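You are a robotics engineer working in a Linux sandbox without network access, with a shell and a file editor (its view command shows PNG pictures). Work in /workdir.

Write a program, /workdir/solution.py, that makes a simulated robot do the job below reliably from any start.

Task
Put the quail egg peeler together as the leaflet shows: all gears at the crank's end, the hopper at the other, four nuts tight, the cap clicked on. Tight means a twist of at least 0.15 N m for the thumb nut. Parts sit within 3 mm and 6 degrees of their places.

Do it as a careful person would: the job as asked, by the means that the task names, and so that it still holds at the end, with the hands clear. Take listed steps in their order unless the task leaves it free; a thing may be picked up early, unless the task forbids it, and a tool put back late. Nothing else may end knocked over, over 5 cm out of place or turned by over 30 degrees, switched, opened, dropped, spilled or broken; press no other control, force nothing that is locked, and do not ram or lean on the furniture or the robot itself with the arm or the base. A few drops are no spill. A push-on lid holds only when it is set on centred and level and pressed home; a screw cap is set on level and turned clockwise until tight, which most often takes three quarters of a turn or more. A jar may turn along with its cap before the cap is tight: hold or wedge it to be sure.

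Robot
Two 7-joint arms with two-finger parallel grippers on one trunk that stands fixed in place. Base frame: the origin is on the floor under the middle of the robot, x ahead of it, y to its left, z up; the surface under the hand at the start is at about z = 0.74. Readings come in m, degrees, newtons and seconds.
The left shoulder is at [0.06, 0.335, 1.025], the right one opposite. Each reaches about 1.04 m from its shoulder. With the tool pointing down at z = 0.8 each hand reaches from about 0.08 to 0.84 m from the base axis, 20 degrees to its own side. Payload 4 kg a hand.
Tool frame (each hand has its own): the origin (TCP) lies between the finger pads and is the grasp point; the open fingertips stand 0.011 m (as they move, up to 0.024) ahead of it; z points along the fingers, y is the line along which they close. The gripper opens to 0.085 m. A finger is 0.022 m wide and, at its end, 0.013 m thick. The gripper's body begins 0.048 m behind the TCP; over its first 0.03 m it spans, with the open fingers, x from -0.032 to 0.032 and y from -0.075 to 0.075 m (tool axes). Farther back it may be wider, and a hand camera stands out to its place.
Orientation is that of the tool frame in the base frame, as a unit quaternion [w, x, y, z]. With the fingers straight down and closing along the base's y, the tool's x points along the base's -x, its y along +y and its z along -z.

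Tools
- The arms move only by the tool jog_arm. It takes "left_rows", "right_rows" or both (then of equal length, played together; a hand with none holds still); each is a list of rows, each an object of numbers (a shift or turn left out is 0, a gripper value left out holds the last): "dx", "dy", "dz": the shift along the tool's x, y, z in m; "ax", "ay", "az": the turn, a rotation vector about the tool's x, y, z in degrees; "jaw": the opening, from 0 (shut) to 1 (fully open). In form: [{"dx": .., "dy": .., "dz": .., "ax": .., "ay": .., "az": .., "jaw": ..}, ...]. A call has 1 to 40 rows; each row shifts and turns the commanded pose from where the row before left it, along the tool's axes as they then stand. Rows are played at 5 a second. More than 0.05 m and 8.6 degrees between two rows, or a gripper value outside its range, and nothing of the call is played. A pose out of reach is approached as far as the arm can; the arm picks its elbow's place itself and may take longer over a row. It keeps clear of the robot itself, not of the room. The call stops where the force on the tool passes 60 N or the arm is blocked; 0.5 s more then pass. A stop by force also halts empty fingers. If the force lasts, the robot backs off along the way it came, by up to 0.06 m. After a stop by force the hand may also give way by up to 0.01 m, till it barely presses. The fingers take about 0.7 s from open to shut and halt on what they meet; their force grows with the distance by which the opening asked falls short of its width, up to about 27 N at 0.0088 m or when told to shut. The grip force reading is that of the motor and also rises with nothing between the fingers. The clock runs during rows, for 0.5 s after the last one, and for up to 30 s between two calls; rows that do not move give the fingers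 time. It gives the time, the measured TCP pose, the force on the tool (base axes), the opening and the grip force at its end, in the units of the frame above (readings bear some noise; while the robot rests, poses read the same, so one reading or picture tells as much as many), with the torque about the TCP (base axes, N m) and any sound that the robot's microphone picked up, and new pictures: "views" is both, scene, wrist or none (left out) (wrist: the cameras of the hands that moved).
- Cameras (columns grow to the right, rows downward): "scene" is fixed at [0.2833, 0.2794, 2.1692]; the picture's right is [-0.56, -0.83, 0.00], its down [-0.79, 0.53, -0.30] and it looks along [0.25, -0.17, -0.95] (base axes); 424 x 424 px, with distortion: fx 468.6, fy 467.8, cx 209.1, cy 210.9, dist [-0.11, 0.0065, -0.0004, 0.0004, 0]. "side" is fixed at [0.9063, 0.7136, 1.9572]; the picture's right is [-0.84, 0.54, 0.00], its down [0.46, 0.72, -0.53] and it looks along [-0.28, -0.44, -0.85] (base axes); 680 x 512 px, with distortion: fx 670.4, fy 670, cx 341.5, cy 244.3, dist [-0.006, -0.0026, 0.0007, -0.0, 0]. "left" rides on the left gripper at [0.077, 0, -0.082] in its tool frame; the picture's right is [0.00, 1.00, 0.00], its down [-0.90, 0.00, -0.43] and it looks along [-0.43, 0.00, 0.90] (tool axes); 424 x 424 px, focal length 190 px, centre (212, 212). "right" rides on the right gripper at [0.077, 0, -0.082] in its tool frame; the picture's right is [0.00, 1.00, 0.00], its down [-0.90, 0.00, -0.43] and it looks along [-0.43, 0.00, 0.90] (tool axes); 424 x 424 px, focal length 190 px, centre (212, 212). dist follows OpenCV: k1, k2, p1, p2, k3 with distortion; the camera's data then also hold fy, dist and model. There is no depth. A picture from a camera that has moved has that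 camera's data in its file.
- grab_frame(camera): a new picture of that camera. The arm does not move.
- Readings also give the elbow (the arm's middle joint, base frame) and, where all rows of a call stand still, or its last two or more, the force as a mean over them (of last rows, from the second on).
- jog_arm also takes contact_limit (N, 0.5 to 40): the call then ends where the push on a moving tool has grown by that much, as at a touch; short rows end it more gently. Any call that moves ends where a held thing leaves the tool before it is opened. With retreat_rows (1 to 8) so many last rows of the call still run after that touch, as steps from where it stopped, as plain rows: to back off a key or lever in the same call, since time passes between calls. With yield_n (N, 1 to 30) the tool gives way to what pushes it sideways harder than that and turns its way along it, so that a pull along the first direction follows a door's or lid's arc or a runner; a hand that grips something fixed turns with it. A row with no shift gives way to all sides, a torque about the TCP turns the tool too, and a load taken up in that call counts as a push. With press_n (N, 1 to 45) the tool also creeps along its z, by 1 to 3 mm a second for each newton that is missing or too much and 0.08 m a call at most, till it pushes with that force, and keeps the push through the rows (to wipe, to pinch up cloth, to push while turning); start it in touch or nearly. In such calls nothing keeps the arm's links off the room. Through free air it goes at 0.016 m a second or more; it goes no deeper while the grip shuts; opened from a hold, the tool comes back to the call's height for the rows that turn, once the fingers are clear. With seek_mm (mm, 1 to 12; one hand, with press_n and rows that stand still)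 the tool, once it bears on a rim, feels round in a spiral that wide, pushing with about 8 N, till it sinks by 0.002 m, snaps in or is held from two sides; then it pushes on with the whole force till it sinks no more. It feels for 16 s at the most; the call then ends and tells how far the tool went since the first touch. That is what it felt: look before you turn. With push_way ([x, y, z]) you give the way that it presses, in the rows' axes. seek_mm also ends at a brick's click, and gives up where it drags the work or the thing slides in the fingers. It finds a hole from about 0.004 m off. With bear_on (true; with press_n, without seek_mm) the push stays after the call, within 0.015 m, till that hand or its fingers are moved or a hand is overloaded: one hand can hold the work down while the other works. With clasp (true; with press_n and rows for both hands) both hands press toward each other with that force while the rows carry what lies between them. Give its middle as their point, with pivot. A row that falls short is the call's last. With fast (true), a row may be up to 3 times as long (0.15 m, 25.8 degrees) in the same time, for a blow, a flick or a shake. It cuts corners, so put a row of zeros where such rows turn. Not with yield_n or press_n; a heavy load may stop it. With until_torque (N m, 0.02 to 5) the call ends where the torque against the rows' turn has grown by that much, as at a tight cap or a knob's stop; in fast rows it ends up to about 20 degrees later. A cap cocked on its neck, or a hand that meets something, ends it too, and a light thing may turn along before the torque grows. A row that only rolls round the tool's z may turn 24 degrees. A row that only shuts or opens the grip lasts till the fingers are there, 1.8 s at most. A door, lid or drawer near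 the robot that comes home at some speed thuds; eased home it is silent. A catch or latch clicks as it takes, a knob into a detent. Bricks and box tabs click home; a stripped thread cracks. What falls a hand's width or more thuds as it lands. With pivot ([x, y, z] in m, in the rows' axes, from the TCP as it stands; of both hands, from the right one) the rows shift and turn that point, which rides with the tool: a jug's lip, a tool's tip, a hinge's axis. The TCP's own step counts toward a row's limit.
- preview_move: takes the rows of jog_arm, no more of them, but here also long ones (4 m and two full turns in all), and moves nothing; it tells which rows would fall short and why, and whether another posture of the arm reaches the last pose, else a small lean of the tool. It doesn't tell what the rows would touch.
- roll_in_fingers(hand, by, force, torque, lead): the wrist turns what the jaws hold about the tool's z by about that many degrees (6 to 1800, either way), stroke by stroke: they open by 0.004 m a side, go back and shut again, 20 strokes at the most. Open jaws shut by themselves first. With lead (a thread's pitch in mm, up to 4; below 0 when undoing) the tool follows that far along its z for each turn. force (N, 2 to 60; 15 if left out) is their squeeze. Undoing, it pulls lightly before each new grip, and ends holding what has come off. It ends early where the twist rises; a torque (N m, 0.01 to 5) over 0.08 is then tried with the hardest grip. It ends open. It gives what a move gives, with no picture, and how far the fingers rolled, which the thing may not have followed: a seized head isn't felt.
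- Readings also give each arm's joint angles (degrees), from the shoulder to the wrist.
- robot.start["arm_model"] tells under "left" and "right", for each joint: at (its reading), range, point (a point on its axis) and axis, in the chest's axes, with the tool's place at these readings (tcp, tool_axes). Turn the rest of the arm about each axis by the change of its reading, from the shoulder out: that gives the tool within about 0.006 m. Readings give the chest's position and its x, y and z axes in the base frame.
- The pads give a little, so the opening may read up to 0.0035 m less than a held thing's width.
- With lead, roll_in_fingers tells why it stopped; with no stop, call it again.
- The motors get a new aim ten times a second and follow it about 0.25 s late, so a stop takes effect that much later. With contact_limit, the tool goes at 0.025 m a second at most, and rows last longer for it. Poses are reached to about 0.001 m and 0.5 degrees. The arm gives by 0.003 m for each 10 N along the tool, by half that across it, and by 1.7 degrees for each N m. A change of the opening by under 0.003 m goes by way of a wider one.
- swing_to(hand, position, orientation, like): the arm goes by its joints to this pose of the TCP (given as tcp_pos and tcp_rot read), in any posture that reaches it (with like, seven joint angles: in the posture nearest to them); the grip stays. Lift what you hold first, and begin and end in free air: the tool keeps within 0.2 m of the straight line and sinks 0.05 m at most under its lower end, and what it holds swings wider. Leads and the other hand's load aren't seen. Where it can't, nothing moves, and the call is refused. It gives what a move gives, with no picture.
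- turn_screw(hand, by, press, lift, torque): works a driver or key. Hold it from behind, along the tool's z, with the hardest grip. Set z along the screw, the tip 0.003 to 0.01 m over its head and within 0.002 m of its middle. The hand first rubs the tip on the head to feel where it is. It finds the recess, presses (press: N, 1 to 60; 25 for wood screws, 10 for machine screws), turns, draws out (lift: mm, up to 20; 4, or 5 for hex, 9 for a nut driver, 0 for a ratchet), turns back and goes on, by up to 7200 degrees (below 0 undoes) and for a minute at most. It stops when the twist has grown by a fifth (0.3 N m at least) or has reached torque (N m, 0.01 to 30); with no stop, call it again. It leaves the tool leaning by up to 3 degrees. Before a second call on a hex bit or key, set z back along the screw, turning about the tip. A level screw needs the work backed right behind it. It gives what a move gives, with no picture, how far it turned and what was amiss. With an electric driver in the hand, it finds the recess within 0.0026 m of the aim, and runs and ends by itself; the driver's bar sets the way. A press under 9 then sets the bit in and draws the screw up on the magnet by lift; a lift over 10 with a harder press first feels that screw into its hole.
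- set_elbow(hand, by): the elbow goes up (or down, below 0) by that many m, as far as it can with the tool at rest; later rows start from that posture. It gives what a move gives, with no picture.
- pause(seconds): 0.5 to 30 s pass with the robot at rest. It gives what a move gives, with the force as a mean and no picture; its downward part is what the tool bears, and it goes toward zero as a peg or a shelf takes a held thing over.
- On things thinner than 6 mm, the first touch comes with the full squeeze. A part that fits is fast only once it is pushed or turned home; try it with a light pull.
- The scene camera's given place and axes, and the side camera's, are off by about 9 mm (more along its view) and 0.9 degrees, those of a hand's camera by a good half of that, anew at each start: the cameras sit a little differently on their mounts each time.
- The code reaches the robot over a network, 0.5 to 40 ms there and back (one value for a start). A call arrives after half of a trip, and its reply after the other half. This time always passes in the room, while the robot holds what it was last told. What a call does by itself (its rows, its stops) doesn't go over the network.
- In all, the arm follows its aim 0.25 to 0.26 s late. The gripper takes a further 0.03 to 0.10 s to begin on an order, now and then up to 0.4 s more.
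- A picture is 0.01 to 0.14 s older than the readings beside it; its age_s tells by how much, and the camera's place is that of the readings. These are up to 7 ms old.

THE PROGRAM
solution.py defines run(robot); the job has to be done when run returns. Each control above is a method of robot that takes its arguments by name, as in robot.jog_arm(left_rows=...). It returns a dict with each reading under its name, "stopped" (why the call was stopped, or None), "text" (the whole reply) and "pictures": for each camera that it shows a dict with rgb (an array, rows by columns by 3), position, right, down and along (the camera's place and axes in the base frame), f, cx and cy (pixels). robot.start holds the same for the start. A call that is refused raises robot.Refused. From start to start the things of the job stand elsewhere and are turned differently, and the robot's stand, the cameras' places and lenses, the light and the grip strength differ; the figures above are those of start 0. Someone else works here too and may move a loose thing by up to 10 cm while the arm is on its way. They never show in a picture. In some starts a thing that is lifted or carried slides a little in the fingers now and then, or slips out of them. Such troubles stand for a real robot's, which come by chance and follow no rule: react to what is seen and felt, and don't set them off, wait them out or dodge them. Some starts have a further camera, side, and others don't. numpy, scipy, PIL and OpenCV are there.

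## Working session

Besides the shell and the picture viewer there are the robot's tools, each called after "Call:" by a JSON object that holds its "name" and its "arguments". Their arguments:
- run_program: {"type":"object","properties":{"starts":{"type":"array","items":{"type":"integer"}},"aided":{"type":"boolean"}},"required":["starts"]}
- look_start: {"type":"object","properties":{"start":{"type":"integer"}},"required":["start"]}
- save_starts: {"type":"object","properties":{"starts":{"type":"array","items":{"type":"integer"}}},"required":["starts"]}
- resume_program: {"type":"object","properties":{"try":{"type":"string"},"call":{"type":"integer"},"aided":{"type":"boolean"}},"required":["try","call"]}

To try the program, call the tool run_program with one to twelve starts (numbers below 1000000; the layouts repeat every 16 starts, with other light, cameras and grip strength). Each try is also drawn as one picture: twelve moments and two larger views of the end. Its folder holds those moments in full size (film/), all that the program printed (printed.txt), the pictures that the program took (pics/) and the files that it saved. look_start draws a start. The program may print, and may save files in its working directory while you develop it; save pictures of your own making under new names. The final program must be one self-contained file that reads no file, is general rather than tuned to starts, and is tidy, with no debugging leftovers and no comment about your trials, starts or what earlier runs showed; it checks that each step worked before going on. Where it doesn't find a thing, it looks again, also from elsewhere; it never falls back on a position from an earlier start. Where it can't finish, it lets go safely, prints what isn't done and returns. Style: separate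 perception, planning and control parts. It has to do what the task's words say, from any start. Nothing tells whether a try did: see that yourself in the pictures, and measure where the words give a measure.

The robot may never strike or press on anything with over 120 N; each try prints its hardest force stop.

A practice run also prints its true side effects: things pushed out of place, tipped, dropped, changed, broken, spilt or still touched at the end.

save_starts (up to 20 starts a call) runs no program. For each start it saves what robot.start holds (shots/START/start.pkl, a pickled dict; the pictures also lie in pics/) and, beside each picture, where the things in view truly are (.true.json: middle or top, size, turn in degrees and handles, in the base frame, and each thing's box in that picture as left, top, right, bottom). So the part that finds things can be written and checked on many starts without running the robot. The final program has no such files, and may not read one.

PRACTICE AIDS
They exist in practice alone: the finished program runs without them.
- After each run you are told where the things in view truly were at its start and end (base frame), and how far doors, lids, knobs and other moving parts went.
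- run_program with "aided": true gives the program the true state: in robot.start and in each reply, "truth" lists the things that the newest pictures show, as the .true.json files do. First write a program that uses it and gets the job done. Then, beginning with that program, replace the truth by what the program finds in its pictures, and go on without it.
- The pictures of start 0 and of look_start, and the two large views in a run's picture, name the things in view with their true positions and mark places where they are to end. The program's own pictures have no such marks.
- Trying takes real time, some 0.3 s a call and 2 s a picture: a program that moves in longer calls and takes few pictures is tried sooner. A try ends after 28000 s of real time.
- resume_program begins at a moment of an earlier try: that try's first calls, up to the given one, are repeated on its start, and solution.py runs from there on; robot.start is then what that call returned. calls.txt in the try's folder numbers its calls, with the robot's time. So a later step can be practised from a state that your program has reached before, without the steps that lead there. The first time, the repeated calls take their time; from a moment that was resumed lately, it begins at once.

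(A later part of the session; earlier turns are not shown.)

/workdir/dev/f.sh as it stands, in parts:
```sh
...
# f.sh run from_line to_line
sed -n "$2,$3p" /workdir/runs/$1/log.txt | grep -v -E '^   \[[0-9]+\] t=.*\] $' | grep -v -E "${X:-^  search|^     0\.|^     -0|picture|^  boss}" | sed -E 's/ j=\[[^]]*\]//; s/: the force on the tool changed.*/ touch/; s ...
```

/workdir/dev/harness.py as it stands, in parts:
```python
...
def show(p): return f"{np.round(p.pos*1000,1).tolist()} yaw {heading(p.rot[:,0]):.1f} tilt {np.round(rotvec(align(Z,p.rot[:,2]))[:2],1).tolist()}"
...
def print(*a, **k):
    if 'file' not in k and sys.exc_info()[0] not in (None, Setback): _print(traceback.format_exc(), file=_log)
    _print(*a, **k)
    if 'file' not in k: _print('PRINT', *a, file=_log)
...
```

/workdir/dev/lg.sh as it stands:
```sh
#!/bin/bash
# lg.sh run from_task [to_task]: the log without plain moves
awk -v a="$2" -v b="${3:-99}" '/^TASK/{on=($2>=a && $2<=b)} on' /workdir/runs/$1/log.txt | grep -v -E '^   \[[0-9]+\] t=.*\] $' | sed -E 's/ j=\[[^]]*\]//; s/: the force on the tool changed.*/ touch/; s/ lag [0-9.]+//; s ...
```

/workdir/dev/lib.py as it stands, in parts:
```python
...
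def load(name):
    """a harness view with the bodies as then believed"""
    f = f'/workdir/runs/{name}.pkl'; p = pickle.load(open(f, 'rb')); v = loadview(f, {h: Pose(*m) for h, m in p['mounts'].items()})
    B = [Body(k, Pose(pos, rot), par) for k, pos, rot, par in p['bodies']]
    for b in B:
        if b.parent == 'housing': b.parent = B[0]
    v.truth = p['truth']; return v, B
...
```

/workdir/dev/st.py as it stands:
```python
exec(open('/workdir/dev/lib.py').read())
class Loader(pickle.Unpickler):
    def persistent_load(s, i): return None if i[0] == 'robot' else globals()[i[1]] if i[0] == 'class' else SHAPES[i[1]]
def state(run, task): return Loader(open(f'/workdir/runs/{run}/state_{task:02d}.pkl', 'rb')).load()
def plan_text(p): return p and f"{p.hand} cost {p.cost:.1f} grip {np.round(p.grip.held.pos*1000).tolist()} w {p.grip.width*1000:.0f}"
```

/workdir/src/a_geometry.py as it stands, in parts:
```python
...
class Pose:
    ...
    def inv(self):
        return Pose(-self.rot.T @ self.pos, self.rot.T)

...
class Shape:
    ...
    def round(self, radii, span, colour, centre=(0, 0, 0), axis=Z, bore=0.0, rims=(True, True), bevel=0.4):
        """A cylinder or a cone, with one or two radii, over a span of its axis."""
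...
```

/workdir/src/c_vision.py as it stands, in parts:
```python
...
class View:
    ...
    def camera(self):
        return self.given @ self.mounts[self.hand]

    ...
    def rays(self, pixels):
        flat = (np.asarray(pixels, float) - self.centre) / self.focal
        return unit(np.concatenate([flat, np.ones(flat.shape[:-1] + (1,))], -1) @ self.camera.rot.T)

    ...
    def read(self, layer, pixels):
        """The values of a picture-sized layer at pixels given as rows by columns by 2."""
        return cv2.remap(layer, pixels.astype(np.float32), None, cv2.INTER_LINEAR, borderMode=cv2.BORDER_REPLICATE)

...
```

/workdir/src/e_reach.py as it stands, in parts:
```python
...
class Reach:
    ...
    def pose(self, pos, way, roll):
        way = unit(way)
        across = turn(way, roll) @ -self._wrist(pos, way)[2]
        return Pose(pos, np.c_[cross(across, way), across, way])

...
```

```bash
cd /workdir; W=210 dev/lg.sh 030_start1232 7 7 | grep -v -E '^  search|^     0\.|^     -0|picture' | head -40; echo; for d in runs/02[5-8]_start* runs/030_start*; do [ -f $d/log.txt ] || continue; b=$(awk '/^TASK 7 /{on=1} /^TASK 8 /{on=0} on' $d/log.txt | grep -E 'feel:.*yaw' | tail -1 | sed -E 's/.*off \[[^]]*\] (.*)/\1/'); c=$(awk '/^TASK 7 /{on=1} /^TASK 8 /{on=0} on' $d/log.txt | grep -E 'refit worm' | tail -1 | sed -E 's/.*n=[0-9]+ (.*) moved.*/\1/'); [ -n "$b" ] && echo "$(basename $d) $b | $c" | sed 's/, /,/g'; done | cut -c1-130
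```

```text
TASK 7 fitting the worm (5,) after call 152 t=334 wall 05:13:15
  assignment [723.3,-251.7,766.0] yaw -88.6 tilt [0,0] right cost 1.9 grip [4.0,0,19.0] tilt 0 skew 0
  refit worm 0.81 n=153 [720.8,-251.9,766.0] yaw -88.3 tilt [0,0] moved [-2.5,-0.2,0] [0,0,0.4] 
  refine worm 0.79 [720.7,-251.9,766.0] yaw -88.3 tilt [0,0] 
  feel: False off [-1.0,-0.5,1.1] 
  refit worm 0.77 n=137 in hand moved [0.4,0.5,-0.3] [0,-0.6,0.3] 
  watch_housing True [  0.91 400.8 ] [570.4,25.9,739.2] yaw -111.6 tilt [-0.1,0.1] 
  refit worm 0.73 n=137 in hand moved [0,0.5,-0.4] [0,-0.6,0.2] 
  watch_housing True [  0.9 717. ] [570.4,26.2,739.3] yaw -111.6 tilt [-0.1,0.1] 
   [167] t=359.9 17 r [568.5,20.8,828.6] w=21.6 F=[-0.3,1.1,1.1] Tz=0.04 stopped in row 16 (right hand) touch
  feel: True off [-0.5,-0.5,6.2] [2.0,-0.2,69.2] yaw 0.1 tilt [0.3,-0.1]
  watch_housing True [  0.91 366.8 ] [570.3,26.3,739.2] yaw -111.6 tilt [-0.1,0.1] 
  refit worm 0.82 n=149 [2.6,-0.2,70.9] yaw 0.1 tilt [0,-1.9] moved [0.6,0,5.0] [0,-1.9,0.1] 
  watch_housing True [9.000e-01 9.594e+02] [570.3,26.2,739.2] yaw -111.6 tilt [-0.1,0.1] 
  refit worm 0.71 n=301 [2.1,0,70.6] yaw 0.2 tilt [0,-1.8] moved [-0.5,0.2,-0.3] [0,0.1,0.1] 
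PRINT While fitting the worm: the worm does not sit in its place.
  assignment [569.6,24.4,809.8] yaw -111.4 tilt [-1.8,0.7] right cost 20.8 grip [60.0,0,21.0] tilt 10 skew 0
  refit worm 0.80 n=137 [569.2,23.9,807.4] yaw -111.6 tilt [1.5,-0.6] moved [-0.4,-0.5,-2.6] [3.3,-1.3,-0.2] 
  refine worm 0.78 [569.7,24.8,806.7] yaw -111.6 tilt [0,0] 
   [178] t=380.2 8 r [547.1,-32.4,832.1] w=35.9 F=[-1.2,-0.9,0.1] Tz=0.01 stopped in row 8 (right hand) touch
  feel: True off [-0.6,-1.7,4.6] 
PRINT While fitting the worm: the fingers met something before they were round the worm.
  refit worm 0.48 n=231 [573.1,-240.1,775.9] yaw 99.7 tilt [14.4,2.4] moved [-0.2,0.2,0.2] [0,0,-0.1] 
  refit worm 0.47 n=230 [573.0,-240.1,775.9] yaw 99.7 tilt [14.5,2.4] moved [-0.1,0,0.1] [0.1,0,0] 
  refine worm 0.47 [573.1,-238.9,777.4] yaw 99.7 tilt [14.5,2.5] 
  refit worm 0.49 n=278 [571.8,-226.6,783.0] yaw -79.5 tilt [12.5,2.1] moved [0,-0.6,-0.3] [0,0,0.1] 
  refit worm 0.48 n=278 [571.9,-226.9,782.8] yaw -79.6 tilt [12.5,2.1] moved [0.1,-0.3,-0.1] [0,0,0] 
  refine worm 0.46 [571.9,-225.8,784.2] yaw -79.6 tilt [12.5,2.3] 
  refit worm 0.48 n=108 [526.9,-184.9,788.9] yaw -90.1 tilt [-3.5,0.8] moved [-9.8,-2.4,16.8] [11.7,0.3,2.5] 
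  refit worm 0.54 n=110 [526.8,-184.1,789.8] yaw -89.8 tilt [-3.0,0.8] moved [-0.1,0.8,0.9] [0.5,0,0.3] 
  refine worm 0.55 [526.8,-184.1,789.8] yaw -89.8 tilt [-3.0,0] 
  make_out worm near [569.0,22.0] NONE
  watch_housing True [8.700e-01 2.286e+03] [570.2,25.4,739.7] yaw -111.8 tilt [-0.1,0] 
  refit hood 0.86 n=912 [725.0,374.5,747.9] yaw -90.1 tilt [0,0] moved [-0.2,-0.2,-0.1] [0,0,-0.1] 
  refit bar 0.92 n=400 [582.2,-255.0,755.9] yaw 91.3 tilt [0,0] moved [-3.6,-0.1,-0.1] [0,0,0] 
  refit bar 0.88 n=435 [538.2,-256.0,755.9] yaw 91.2 tilt [0,0] moved [-3.7,-0.2,-0.1] [0,0,-0.1] 
  refit hopper 0.78 n=544 [739.7,243.8,748.2] yaw 1.2 tilt [0,0] moved [0,-0.1,0.2] [0,0,0] 
  refit gear 0.96 n=565 [639.6,244.0,747.9] yaw -0.5 tilt [0,0] moved [-0.1,-0.1,-0.1] [0,0,0] 
  refit crank 0.87 n=508 [443.9,421.3,747.7] yaw -44.9 tilt [0,0] moved [-0.4,0,-0.3] [0,0,0] 
  refit nut 0.94 n=210 [453.8,-90.7,739.8] yaw -0.0 tilt [0,0] moved [0.1,-0.4,-0.2] [0,0,0] 

025_start100 [0.8,-0.1,71.4] yaw -0.0 tilt [0.2,-0.1] | [1.1,0.2,66.0] yaw 0.2 tilt [-0.0,-0.0]
025_start103 [1.1,0.3,71.4] yaw 0.4 tilt [-0.2,0.3] | [1.5,0.5,66.3] yaw 0.2 tilt [-0.0,0.3]
025_start104 [-0.5,-0.6,65.7] yaw 0.1 tilt [-0.1,0.0] | [-0.3,-1.0,59.2] yaw -0.1 tilt [-0.0,-4.4]
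025_start96 [1.1,-0.3,71.4] yaw 0.2 tilt [0.1,0.1] | [0.7,0.3,65.8] yaw 0.1 tilt [-0.0,0.3]
025_start98 [2.3,0.3,70.2] yaw 0.3 tilt [-0.2,0.1] | [2.2,0.0,66.3] yaw 0.3 tilt [-0.0,0.2]
025_start99 [0.9,0.3,66.4] yaw 0.2 tilt [-0.0,0.1] | [664.0,454.7,755.7] yaw -54.3 tilt [-1.1,-0.7]
026_start99 [0.9,0.7,69.7] yaw 0.1 tilt [-0.3,0.1] | [0.9,0.0,65.8] yaw 0.9 tilt [-0.0,-0.1]
028_start1201 [1.6,-0.9,71.8] yaw 0.1 tilt [0.0,-0.2] | [1.8,-1.4,66.5] yaw 0.2 tilt [-0.0,0.4]
028_start1202 [1.1,0.4,72.4] yaw -0.1 tilt [-0.1,-0.1] | [0.6,0.2,66.3] yaw 0.0 tilt [0.0,0.4]
028_start1203 [1.5,0.7,71.2] yaw -0.1 tilt [-0.0,0.2] | [1.6,0.8,65.9] yaw 0.3 tilt [0.0,-0.0]
028_start1204 [1.4,-0.3,69.5] yaw 0.2 tilt [-0.2,-0.1] | [1.3,-0.5,66.3] yaw 0.0 tilt [-0.0,0.3]
028_start1205 [1.5,-0.2,70.6] yaw -0.2 tilt [-0.4,0.2] | [1.3,-0.5,66.3] yaw 0.2 tilt [-0.0,0.3]
028_start1206 [0.5,-0.0,68.7] yaw -0.0 tilt [-0.3,-0.1] | [0.7,0.1,65.8] yaw 0.1 tilt [-0.0,0.1]
028_start1207 [0.8,0.1,70.8] yaw -0.1 tilt [0.4,0.0] | [0.5,-0.8,66.1] yaw 0.5 tilt [-0.0,0.3]
028_start1208 [1.7,-0.7,73.8] yaw -0.0 tilt [0.0,0.0] | [1.8,-1.0,65.8] yaw 0.4 tilt [0.0,0.1]
028_start1209 [1.5,-0.1,70.4] yaw -0.1 tilt [-0.1,0.2] | [1.5,0.3,65.5] yaw -0.4 tilt [0.0,0.3]
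028_start1210 [-0.2,-0.2,68.8] yaw -0.0 tilt [0.0,-0.2] | [0.0,0.2,66.2] yaw 0.6 tilt [-0.0,0.1]
030_start1227 [0.8,-0.6,70.4] yaw 0.3 tilt [0.0,-0.3] | [0.8,-0.2,65.7] yaw 0.8 tilt [-0.0,0.1]
030_start1228 [1.2,1.0,72.3] yaw 0.0 tilt [0.4,-0.0] | [1.3,0.4,66.3] yaw 0.1 tilt [-0.0,0.3]
030_start1229 [0.9,0.5,69.9] yaw -0.1 tilt [-0.3,0.4] | [1.1,0.0,65.7] yaw 0.1 tilt [-0.0,0.1]
030_start1230 [1.0,-0.1,68.8] yaw -0.3 tilt [0.0,0.1] | [0.9,0.0,65.8] yaw 0.1 tilt [-0.0,0.2]
030_start1231 [1.5,0.0,71.6] yaw -0.2 tilt [0.2,0.1] | [1.5,-0.2,65.8] yaw 0.3 tilt [-0.0,0.0]
030_start1232 [2.0,-0.2,69.2] yaw 0.1 tilt [0.3,-0.1] | [587.0,-239.0,782.7] yaw 87.5 tilt [12.9,-3.9]
030_start1233 [2.1,-0.6,72.8] yaw -0.0 tilt [-0.1,-0.2] | [2.2,-0.8,66.6] yaw 0.7 tilt [-0.0,0.4]
030_start1234 [2.4,-0.2,71.2] yaw -0.1 tilt [-0.1,0.1] | [2.9,-0.7,66.3] yaw 0.3 tilt [0.0,0.1]
030_start1235 [2.1,0.2,72.0] yaw 0.1 tilt [-0.3,-0.0] | [1.6,0.0,66.0] yaw 0.3 tilt [0.0,-0.1]
```

```bash
cd /workdir; for r in 030_start1228 030_start1233 030_start1235; do echo == $r; grep -v -E '^  search|^     0\.|^     -0|^  boss' runs/$r/log.txt | grep -B9 -A0 'met something' | sed -E 's/ j=\[[^]]*\]//; s/: the force on the tool changed.*/ touch/; s/ lag [0-9.]+//; s/, /,/g' | cut -c1-170; done; sed -n 1,40p src/c_vision.py | grep -n -E 'SURE|CONVINC'; grep -n 'SURE' src/*.py | head -3; cat dev/mk.sh
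```

```text
== 030_start1228
  assignment [411.8,-62.2,740.0] yaw -0.2 tilt [0.0,0.0] left cost 0.4 grip [0.0,0.0,27.0] tilt 0 skew 0 2s
   [258] t=704.4 16 l [411.7,-61.5,832.6] w=36.9 F=[-0.5,-0.3,0.1] Tz=0.0 
   [259] picture v070
  refit nut 0.88 n=41 [413.0,-62.4,740.0] yaw -0.2 tilt [-0.0,-0.0] moved [1.2,-0.2,-0.0] [-0.0,-0.0,-0.0]  0.1s
  refine nut 0.88 [413.0,-62.4,740.0] yaw -0.2 tilt [0.0,0.0]  0s
   [260] t=705.8 4 l [413.3,-62.9,792.3] w=36.9 F=[-0.1,0.1,0.6] Tz=-0.01 
   [261] t=708.0 8 l [412.8,-63.5,770.9] w=36.9 F=[-0.1,0.4,-0.2] Tz=-0.01 stopped in row 8 (left hand) touch
  feel: True off [-0.2,-1.1,3.7] 
   [262] t=709.9 7 l [412.4,-63.8,840.6] w=36.9 F=[-0.2,-0.2,0.0] Tz=0.01 
PRINT While fitting the nut: the fingers met something before they were round the nut.
== 030_start1233
   [304] t=831.2 22 r [446.7,-425.9,829.7] w=36.6 F=[-0.8,-0.4,0.1] Tz=-0.03 
   [305] picture v082
  refit nut 0.86 n=41 [447.1,-426.3,740.0] yaw -179.4 tilt [-0.0,0.0] moved [0.3,0.3,-0.0] [-0.0,0.0,-0.0]  0.1s
  refine nut 0.86 [447.1,-426.3,740.0] yaw -179.4 tilt [0.0,0.0]  0s
   [306] t=832.5 3 r [445.6,-426.5,794.5] w=36.6 F=[-0.5,-0.3,0.7] Tz=0.0 
   [307] t=833.4 2 r [448.0,-426.8,791.4] w=36.6 F=[0.3,0.4,0.3] Tz=0.0 
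   [308] t=835.6 8 r [446.9,-425.9,770.7] w=36.6 F=[0.5,-0.6,0.2] Tz=0.0 stopped in row 8 (right hand) touch
  feel: True off [-0.2,0.4,3.5] 
   [309] t=837.6 7 r [445.3,-425.9,840.5] w=36.6 F=[0.2,-0.5,-0.1] Tz=0.02 
PRINT While fitting the nut: the fingers met something before they were round the nut.
--
   [316] t=868.3 7 r [444.6,-426.8,832.1] w=37.8 F=[0.0,0.1,-0.5] Tz=0.02 
   [317] picture v086
  refit nut 0.89 n=40 [446.7,-426.7,740.0] yaw -179.5 tilt [0.0,-0.0] moved [0.0,0.1,-0.0] [0.0,-0.0,-0.0]  0.2s
  refine nut 0.89 [446.7,-426.7,740.0] yaw -179.5 tilt [0.0,0.0]  0s
   [318] t=869.6 3 r [445.7,-426.2,793.3] w=37.8 F=[0.7,-0.2,-0.3] Tz=0.03 
   [319] t=870.6 2 r [447.6,-426.2,791.6] w=37.8 F=[0.1,0.1,0.2] Tz=-0.03 
   [320] t=872.7 8 r [448.8,-427.1,770.7] w=37.8 F=[-1.0,-0.6,0.8] Tz=0.02 stopped in row 8 (right hand) touch
  feel: True off [2.1,-0.4,3.5] 
   [321] t=874.6 7 r [448.7,-427.2,841.6] w=37.8 F=[-0.3,-0.5,0.5] Tz=-0.01 
PRINT While fitting the nut: the fingers met something before they were round the nut.
== 030_start1235
   [291] t=760.8 22 r [340.3,-529.7,1029.3] w=0.0 F=[0.9,0.0,0.1] Tz=0.0 
   [292] t=767.1 28 l [411.6,-29.4,835.8] w=37.3 F=[-0.2,0.0,0.5] Tz=0.02 
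   [293] picture v074
  refit nut 0.87 n=42 [424.3,-18.3,740.0] yaw -0.7 tilt [-0.0,0.0] moved [1.2,1.0,0.0] [-0.0,0.0,-0.0]  0.1s
  refine nut 0.87 [424.4,-18.3,740.0] yaw -0.7 tilt [0.0,0.0]  0s
   [294] t=768.5 3 l [418.5,-23.9,797.6] w=37.3 F=[0.2,0.3,-0.3] Tz=0.0 
   [295] t=770.5 8 l [422.5,-23.0,777.6] w=37.3 F=[-0.9,-0.7,0.1] Tz=-0.01 stopped in row 8 (left hand) touch
  feel: True off [0.8,-2.1,5.4] 
   [296] t=772.5 7 l [417.6,-26.5,846.6] w=37.3 F=[0.3,-0.8,0.3] Tz=0.01 
PRINT While fitting the nut: the fingers met something before they were round the nut.
15:POSSIBLE, CONVINCING, SURE, PLAIN = 0.4, 0.55, 0.68, 0.77
src/c_vision.py:15:POSSIBLE, CONVINCING, SURE, PLAIN = 0.4, 0.55, 0.68, 0.77
src/h_job.py:110:            sure = [part for rating, part in found[:self.lacks(kind)] if rating > (PLAIN if kind in SMALL else SURE)
src/h_job.py:177:        if rating < (SURE if max(heights) > BOARD else 0.6) or not agreed:
#!/bin/bash
# usage: mk.sh [final | python lines appended to the harness]
cd /workdir
if [ "$1" = final ]; then cat src/[a-z]_*.py > solution.py; else (cat src/[a-z]_*.py dev/harness.py; echo "$1") > solution.py; fi
cd /tmp && python -c "exec(open('/workdir/solution.py').read())" && echo ok
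```

```bash
cd /workdir; export OMP_NUM_THREADS=1; cat > dev/t54.py <<'E'
exec(open('/workdir/dev/st.py').read())
J=state('030_start1236',4); R=J.scene.rails
v,B=load('030_start1236/v039')
print(show(R.pose))
for px in [(733,185),(737,205),(817,190),(818,209),(727,184),(741,186),(811,189),(824,191)]:
    p=np.array([(px[0]-596)/1.4,px[1]/1.4]); ray=v.rays(p[None])[0]; e=v.camera.pos
    q=e+ray*(0.756-e[2])/ray[2]; print(px,np.round(R.pose.inv()(q)*1000,1))
E
python dev/t54.py; cat src/e_reach.py; sed -n 1,200p dev/harness.py | head -150
```

```text
[623.84, -241.22, 740.0] yaw -0.02 tilt [0.0, 0.0]
(733, 185) [153.6  97.7  16. ]
(737, 205) [136.7  95.6  16. ]
(817, 190) [154.1  22.4  16. ]
(818, 209) [137.9  21.7  16. ]
(727, 184) [154.1 103.   16. ]
(741, 186) [153.2  90.6  16. ]
(811, 189) [154.6  27.8  16. ]
(824, 191) [153.7  16.2  16. ]


# =============================================================================
# Planning
# =============================================================================

class Reach:
    """What one arm can do, judged for a posture with its elbow up."""

    SHORTEST, LONGEST = 0.29, 0.731  # from the shoulder to the wrist
    LEAST_BEND, MOST_BEND, MOST_ROLL, MOST_ACROSS = 15.0, 112.0, 163.0, 62.0

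    def __init__(self, model, chest):
        points = chest(np.array(model['point']))
        self.shoulder = points[1]
        self.upper, self.fore = (norm(points[b] - points[a]) for a, b in ((1, 3), (3, 5)))
        self.hand = norm(chest(np.array(model['tcp'])) - points[5])

    def _wrist(self, pos, way):
        """The arm's stretch, the wrist's bend and the axis of that bend, for tool places and ways."""
        span = pos - way * self.hand - self.shoulder
        stretch = norm(span)
        line = unit(span)
        cos = np.clip((stretch ** 2 + self.fore ** 2 - self.upper ** 2) / (2 * stretch * self.fore), -1, 1)[..., None]
        forearm = line * cos - unit(Z - line * line[..., 2:]) * np.sqrt(1 - cos ** 2)
        bend = np.degrees(np.arccos(np.clip((forearm * way).sum(-1), -1, 1)))
        return stretch, bend, unit(cross(forearm, way))

    def posture(self, pos, rot):
        """Stretch, bend and the roll of the last joint, which grows as the tool turns about its z."""
        stretch, bend, axis = self._wrist(pos, rot[..., 2])
        return stretch, bend, np.degrees(np.arctan2(-(axis * rot[..., 0]).sum(-1), -(axis * rot[..., 1]).sum(-1)))

    def pose(self, pos, way, roll):
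        way = unit(way)
        across = turn(way, roll) @ -self._wrist(pos, way)[2]
        return Pose(pos, np.c_[cross(across, way), across, way])

    def strain(self, pos, rot):
        """A cost that rises toward the arm's limits, and is endless beyond them."""
        stretch, bend, roll = self.posture(pos, rot)
        cost = (np.maximum(stretch - 0.68, 0) / 0.025) ** 2 + (np.maximum(np.abs(roll) - 125, 0) / 20) ** 2
        cost += (np.maximum(bend - 100, 0) / 8) ** 2 + (np.maximum(35 - bend, 0) / 10) ** 2
        span = pos - rot[..., 2] * self.hand - self.shoulder
        across = np.degrees(np.arctan2(-span[..., 1] * np.sign(self.shoulder[1]), span[..., 0]))
        cost += (np.maximum(across - 48, 0) / 5) ** 2  # the trunk is in the way of an arm that reaches far across it
        able = (across < self.MOST_ACROSS) & (stretch > self.SHORTEST) & (stretch < self.LONGEST)
        able &= (bend > self.LEAST_BEND) & (bend < self.MOST_BEND) & (np.abs(roll) < self.MOST_ROLL)
        return np.where(able, cost, np.inf)

    def leaned(self, pose, about=None, longest=0.722):
        """The pose, leaned about a point by as little as brings it within reach."""
        about = pose.pos if about is None else about
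        for _ in range(90):
            stretch, bend, _ = self._wrist(pose.pos, pose.rot[:, 2])
            if stretch < longest and bend < self.MOST_BEND:
                break
            pose = pose.turned(turn(cross(pose.rot[:, 2], about - self.shoulder), 0.5), about)
        return pose

    def sweep(self, start, roll, goal):
        """Poses along a straight way on which the last joint goes from its roll to the goal's."""
        first, last = (float(self.posture(p.pos, p.rot)[2]) for p in (start, goal))
        first = roll + wrap(first - roll)
        count = math.ceil(max(start.gap(goal)[0] / 0.044, abs(last - first) / 7.5, start.gap(goal)[1] / 7.5, 1))
        return [self.leaned(self.pose(start.pos + (goal.pos - start.pos) * t,
                                      start.rot[:, 2] * (1 - t) + goal.rot[:, 2] * t, first + (last - first) * t))
                for t in np.arange(1, count) / count] + [goal]


# ---- development harness (not part of the final program) ----
import pickle, time, os, io, sys, traceback
RESUME = None
_log = open('log.txt', 'w', buffering=1); _n = dict(calls=0, pics=0, t=0., task='')
def log(*a): print(*a, file=_log)
def show(p): return f"{np.round(p.pos*1000,1).tolist()} yaw {heading(p.rot[:,0]):.1f} tilt {np.round(rotvec(align(Z,p.rot[:,2]))[:2],1).tolist()}"
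class Proxy:
    def __init__(s, r): s.r = r; s.start = r.start; s.Refused = r.Refused; s.truth = r.start.get('truth')
    def __getattr__(s, name):
        def f(**kw):
            try: r = getattr(s.r, name)(**kw)
            except s.r.Refused as e: log('REFUSED', name, e); raise
            _n['calls'] += 1; s.truth = r.get('truth', s.truth)
            if name != 'grab_frame':
                _n['t'] = r['time_s']; h = kw.get('hand') or ('left' if 'left_rows' in kw else 'right'); rows = kw.get(h + '_rows', [])
                extra = [l for l in r['text'].split('\n') if l and not l.startswith(('left', 'right', 'chest', 'time_s', 'truth'))]
                log(f"   [{_n['calls']}] t={r['time_s']:.1f} {name if name != 'jog_arm' else len(rows)} {h[0]} {np.round(np.array(r[h+'_tcp_pos'])*1000,1).tolist()} w={r[h+'_width']*1000:.1f} F={r[h+'_ft_force']} Tz={r[h+'_wrist_torque'][2]} j={np.round(r[h+'_joint angles']).astype(int).tolist()}", ' | '.join(extra)[:300])
            return r
        return f
_look = Rig.look
def look(self, hand):
    pic = dict(self.robot.grab_frame(camera=hand)['pictures'][hand]); _n['pics'] += 1; name = f"v{_n['pics']:03d}"
    w = {k: self.width(k) for k in HANDS}
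    v = View(pic, hand, self.tools(), w, self.mounts); v.name = name
    sc = JOB.scene
    pickle.dump(dict(pic, hand=hand, tools={k: (t.pos, t.rot) for k, t in self.tools().items()}, widths=w, mounts={h: (m.pos, m.rot) for h, m in self.mounts.items()}, truth=self.robot.truth, task=_n['task'],
                     bodies=[(b.kind, b.pose.pos, b.pose.rot, b.parent if not isinstance(b.parent, Body) else 'housing') for b in sc.bodies()]), open(name + '.pkl', 'wb'))
    log(f"   [{_n['calls']}] picture {name} lag {(v.given @ CAMERA.inv()).gap(self.tool(hand))[0]*1000:.1f}")
    return v
Rig.look = look
def true_of(body, tools=None):
    T = JOB.rig.robot.truth or []
    c = body.place(tools or JOB.rig.tools())(body.shape.middle); T = [t for t in T if body.kind in t['name'].split()[-1]]
    if not T: return ''
    t = min(T, key=lambda t: np.linalg.norm(t['centre'] - c)); return f"true-fit {np.round((t['centre'] - c) * 1000, 1).tolist()} yaw {t['yaw']} tilt {t['tilt']}"
_refit = refit
def refit(views, body, others, *a, **k):
    was = body.pose; t0 = time.time(); r = _refit(views, body, others, *a, **k)
    d = Pose(body.pose(body.shape.middle) - was(body.shape.middle), body.pose.rot @ was.rot.T)
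    log(f"  refit {body.kind} {r:.2f} n={support(views, body, others)[1]:.0f} {'in hand' if isinstance(body.parent, str) else show(body.pose)} moved {np.round(d.pos*1000,1).tolist()} {np.round(rotvec(d.rot),1).tolist()} {true_of(body, views[-1].tools)} {time.time()-t0:.1f}s"); return r
_search = search
def search(views, kind, *a, **k):
    t0 = time.time(); r = _search(views, kind, *a, **k); log(f'  search {kind} {time.time()-t0:.0f}s')
    for q, b in r[:(a[2] if len(a) > 2 else 1) + 1]: log(f'     {q:.2f} {show(b.pose)} {true_of(b)}')
    return r
def traced(cls, name, say):
    f = getattr(cls, name)
    def g(self, *a, **k):
        t0 = time.time(); r = f(self, *a, **k); log(f'  {name}', say(self, r, *a), f'{time.time()-t0:.0f}s'); return r
    setattr(cls, name, g)
def plan_text(p): return p and f"{p.hand} cost {p.cost:.1f} grip {np.round(p.grip.held.pos*1000).tolist()} tilt {angle(p.grip.held.rot[:,2], -Z):.0f} skew {p.grip.held.gap(p.grip.approach)[1]:.0f}"
traced(Planner, 'assignment', lambda s, r, *a: f'{show(r[0].pose)} {plan_text(r[1])}')
traced(Planner, 'righting', lambda s, r, p, *a: f'{show(p.pose)} {plan_text(r)} -> ' + (f'{show(r.goal)} world tilts {angle((p.pose @ r.grip.held).rot[:,2], -Z):.0f} {angle((r.goal @ r.grip.held).rot[:,2], -Z):.0f}' if r else ''))
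traced(Planner, 'relay', lambda s, r, p, *a: f'{plan_text(r)} -> {r and show(r.goal)}')
traced(Observer, 'make_out', lambda s, r, k, p, *a: f'{k} near {np.round(p[:2]*1000).tolist()} ' + (f'{show(s.scene.parts[-1].pose)} {true_of(s.scene.parts[-1])}' if r else 'NONE'))
_boss = boss_shows
def boss_shows(*a):
    r = _boss(*a); log(f'  boss {r:.2f}'); return r
traced(Planner, 'pull', lambda s, r, g, *a: f'{show(g)} {plan_text(r)}')
traced(Observer, 'calibrate', lambda s, r, h: f'{h} {show(s.scene.housing.pose)} {[round(float(support([v], s.scene.housing)[0]), 2) for v in r]} mount {np.round(r[0].mounts[h].pos*1000,1)} {np.round(rotvec(r[0].mounts[h].rot),2)}')
traced(Observer, 'survey', lambda s, r, *a: ''.join(f'\n      {b.kind} {show(b.pose)}' for b in s.scene.bodies()))
traced(Observer, 'watch_housing', lambda s, r, v: f'{r} {np.round(support(v, s.scene.housing, s.scene.bodies()), 2)} {show(s.scene.housing.pose)} {true_of(s.scene.housing)}')
traced(Observer, 'refine', lambda s, r, v, b: f'{b.kind} {r:.2f} {show(b.pose)} {true_of(b)}')
_feel = Mover.feel
def feel(self, goal, *a, **k):
    r = _feel(self, goal, *a, **k); log('  feel:', r, 'off', np.round((self.tool.pos - goal.pos) * 1000, 1).tolist(), show(JOB.scene.housing.pose.inv() @ self.load.place(self.rig.tools())) if self.load else ''); return r
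Mover.feel = feel
class Saver(pickle.Pickler):
    def persistent_id(s, o):
        if isinstance(o, Proxy): return ('robot',)
        if isinstance(o, type) and globals().get(o.__name__) is o and o.__name__ != 'Rotation': return ('class', o.__name__)
        if isinstance(o, Shape):
            for k, v in SHAPES.items():
                if v is o: return ('shape', k)
class Loader(pickle.Unpickler):
    def persistent_load(s, i): return s.robot if i[0] == 'robot' else globals()[i[1]] if i[0] == 'class' else SHAPES[i[1]]
_persist = Job.persist; _index = [0]
def persist(self, name, method, arguments):
    i = _index[0]; _index[0] += 1
    if RESUME and i < RESUME[-1 if len(RESUME) > 3 else 1]: return True
    if STOP is not None and i > STOP: return True
    if name in SKIP: return True
    _n['task'] = f'{i} {name}'; log(f"TASK {i} {name} {arguments} after call {_n['calls']} t={_n['t']:.0f} wall {time.strftime('%H:%M:%S')}")
    Saver(open(f'state_{i:02d}.pkl', 'wb')).dump(self)
    if DROPPING:
        try: ok = _persist(self, name, method, arguments)
        except Exception: log('PRINT', traceback.format_exc()); ok = False
        if not ok: print('FAILED', name); self.finish(); self.mover.load = None; self.lost = None
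        return True
    return i == STOP or _persist(self, name, method, arguments)
DROPPING = False
Job.persist = persist
_print = print
def print(*a, **k):
    if 'file' not in k and sys.exc_info()[0] not in (None, Setback): _print(traceback.format_exc(), file=_log)
    _print(*a, **k)
    if 'file' not in k: _print('PRINT', *a, file=_log)
STOP = None
SKIP = ()
DROPS = []
CHANCES = {}
TABLE_OF = {}
LOST = {}
_play = Mover.play
def play(self, rows, **options):
    if self.load and self.load.kind in DROPS and len(rows) > 14 and not options:
        DROPS.remove(self.load.kind); i = int(_rng.integers(6, 12)); log('PRINT test drop', self.load.kind, 'row', i)
        return _play(self, rows[:i] + [dict(rows[i], **jaw(self.width + 0.012)), rows[i + 1], rows[i + 2], jaw(0), STILL, STILL, STILL])
    return _play(self, rows, **options)
Mover.play = play
def run(robot):
    global JOB, _rng, DROPPING, RESUME, STOP
    for t, (r, s) in TABLE_OF.items():
        if abs(robot.start['time_s'] - t) < 1.5: RESUME, STOP = r, s
    robot = Proxy(robot); _rng = np.random.default_rng(int(next(iter(robot.start['pictures'].values()))['rgb'].sum()) if robot.start.get('pictures') else 0)
    DROPS.extend(k.strip() for k, p in CHANCES.items() if _rng.random() < p); DROPPING = bool(CHANCES); log('drops', DROPS)
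    if RESUME:
        L = Loader(open(f'/workdir/runs/{RESUME[0]}/state_{RESUME[1]:02d}.pkl', 'rb')); L.robot = robot; JOB = L.load()
        if 'left_tcp_pos' in robot.start: JOB.rig.state = robot.start
        _n['calls'] = RESUME[2]; JOB.lost = LOST.get(RESUME[0], JOB.lost); JOB.stale = False
    else: JOB = Job(robot)
    try: JOB.run()
    except Exception: log(traceback.format_exc()); raise
    log(f"END t={_n['t']:.0f} wall {time.strftime('%H:%M:%S')}")
```

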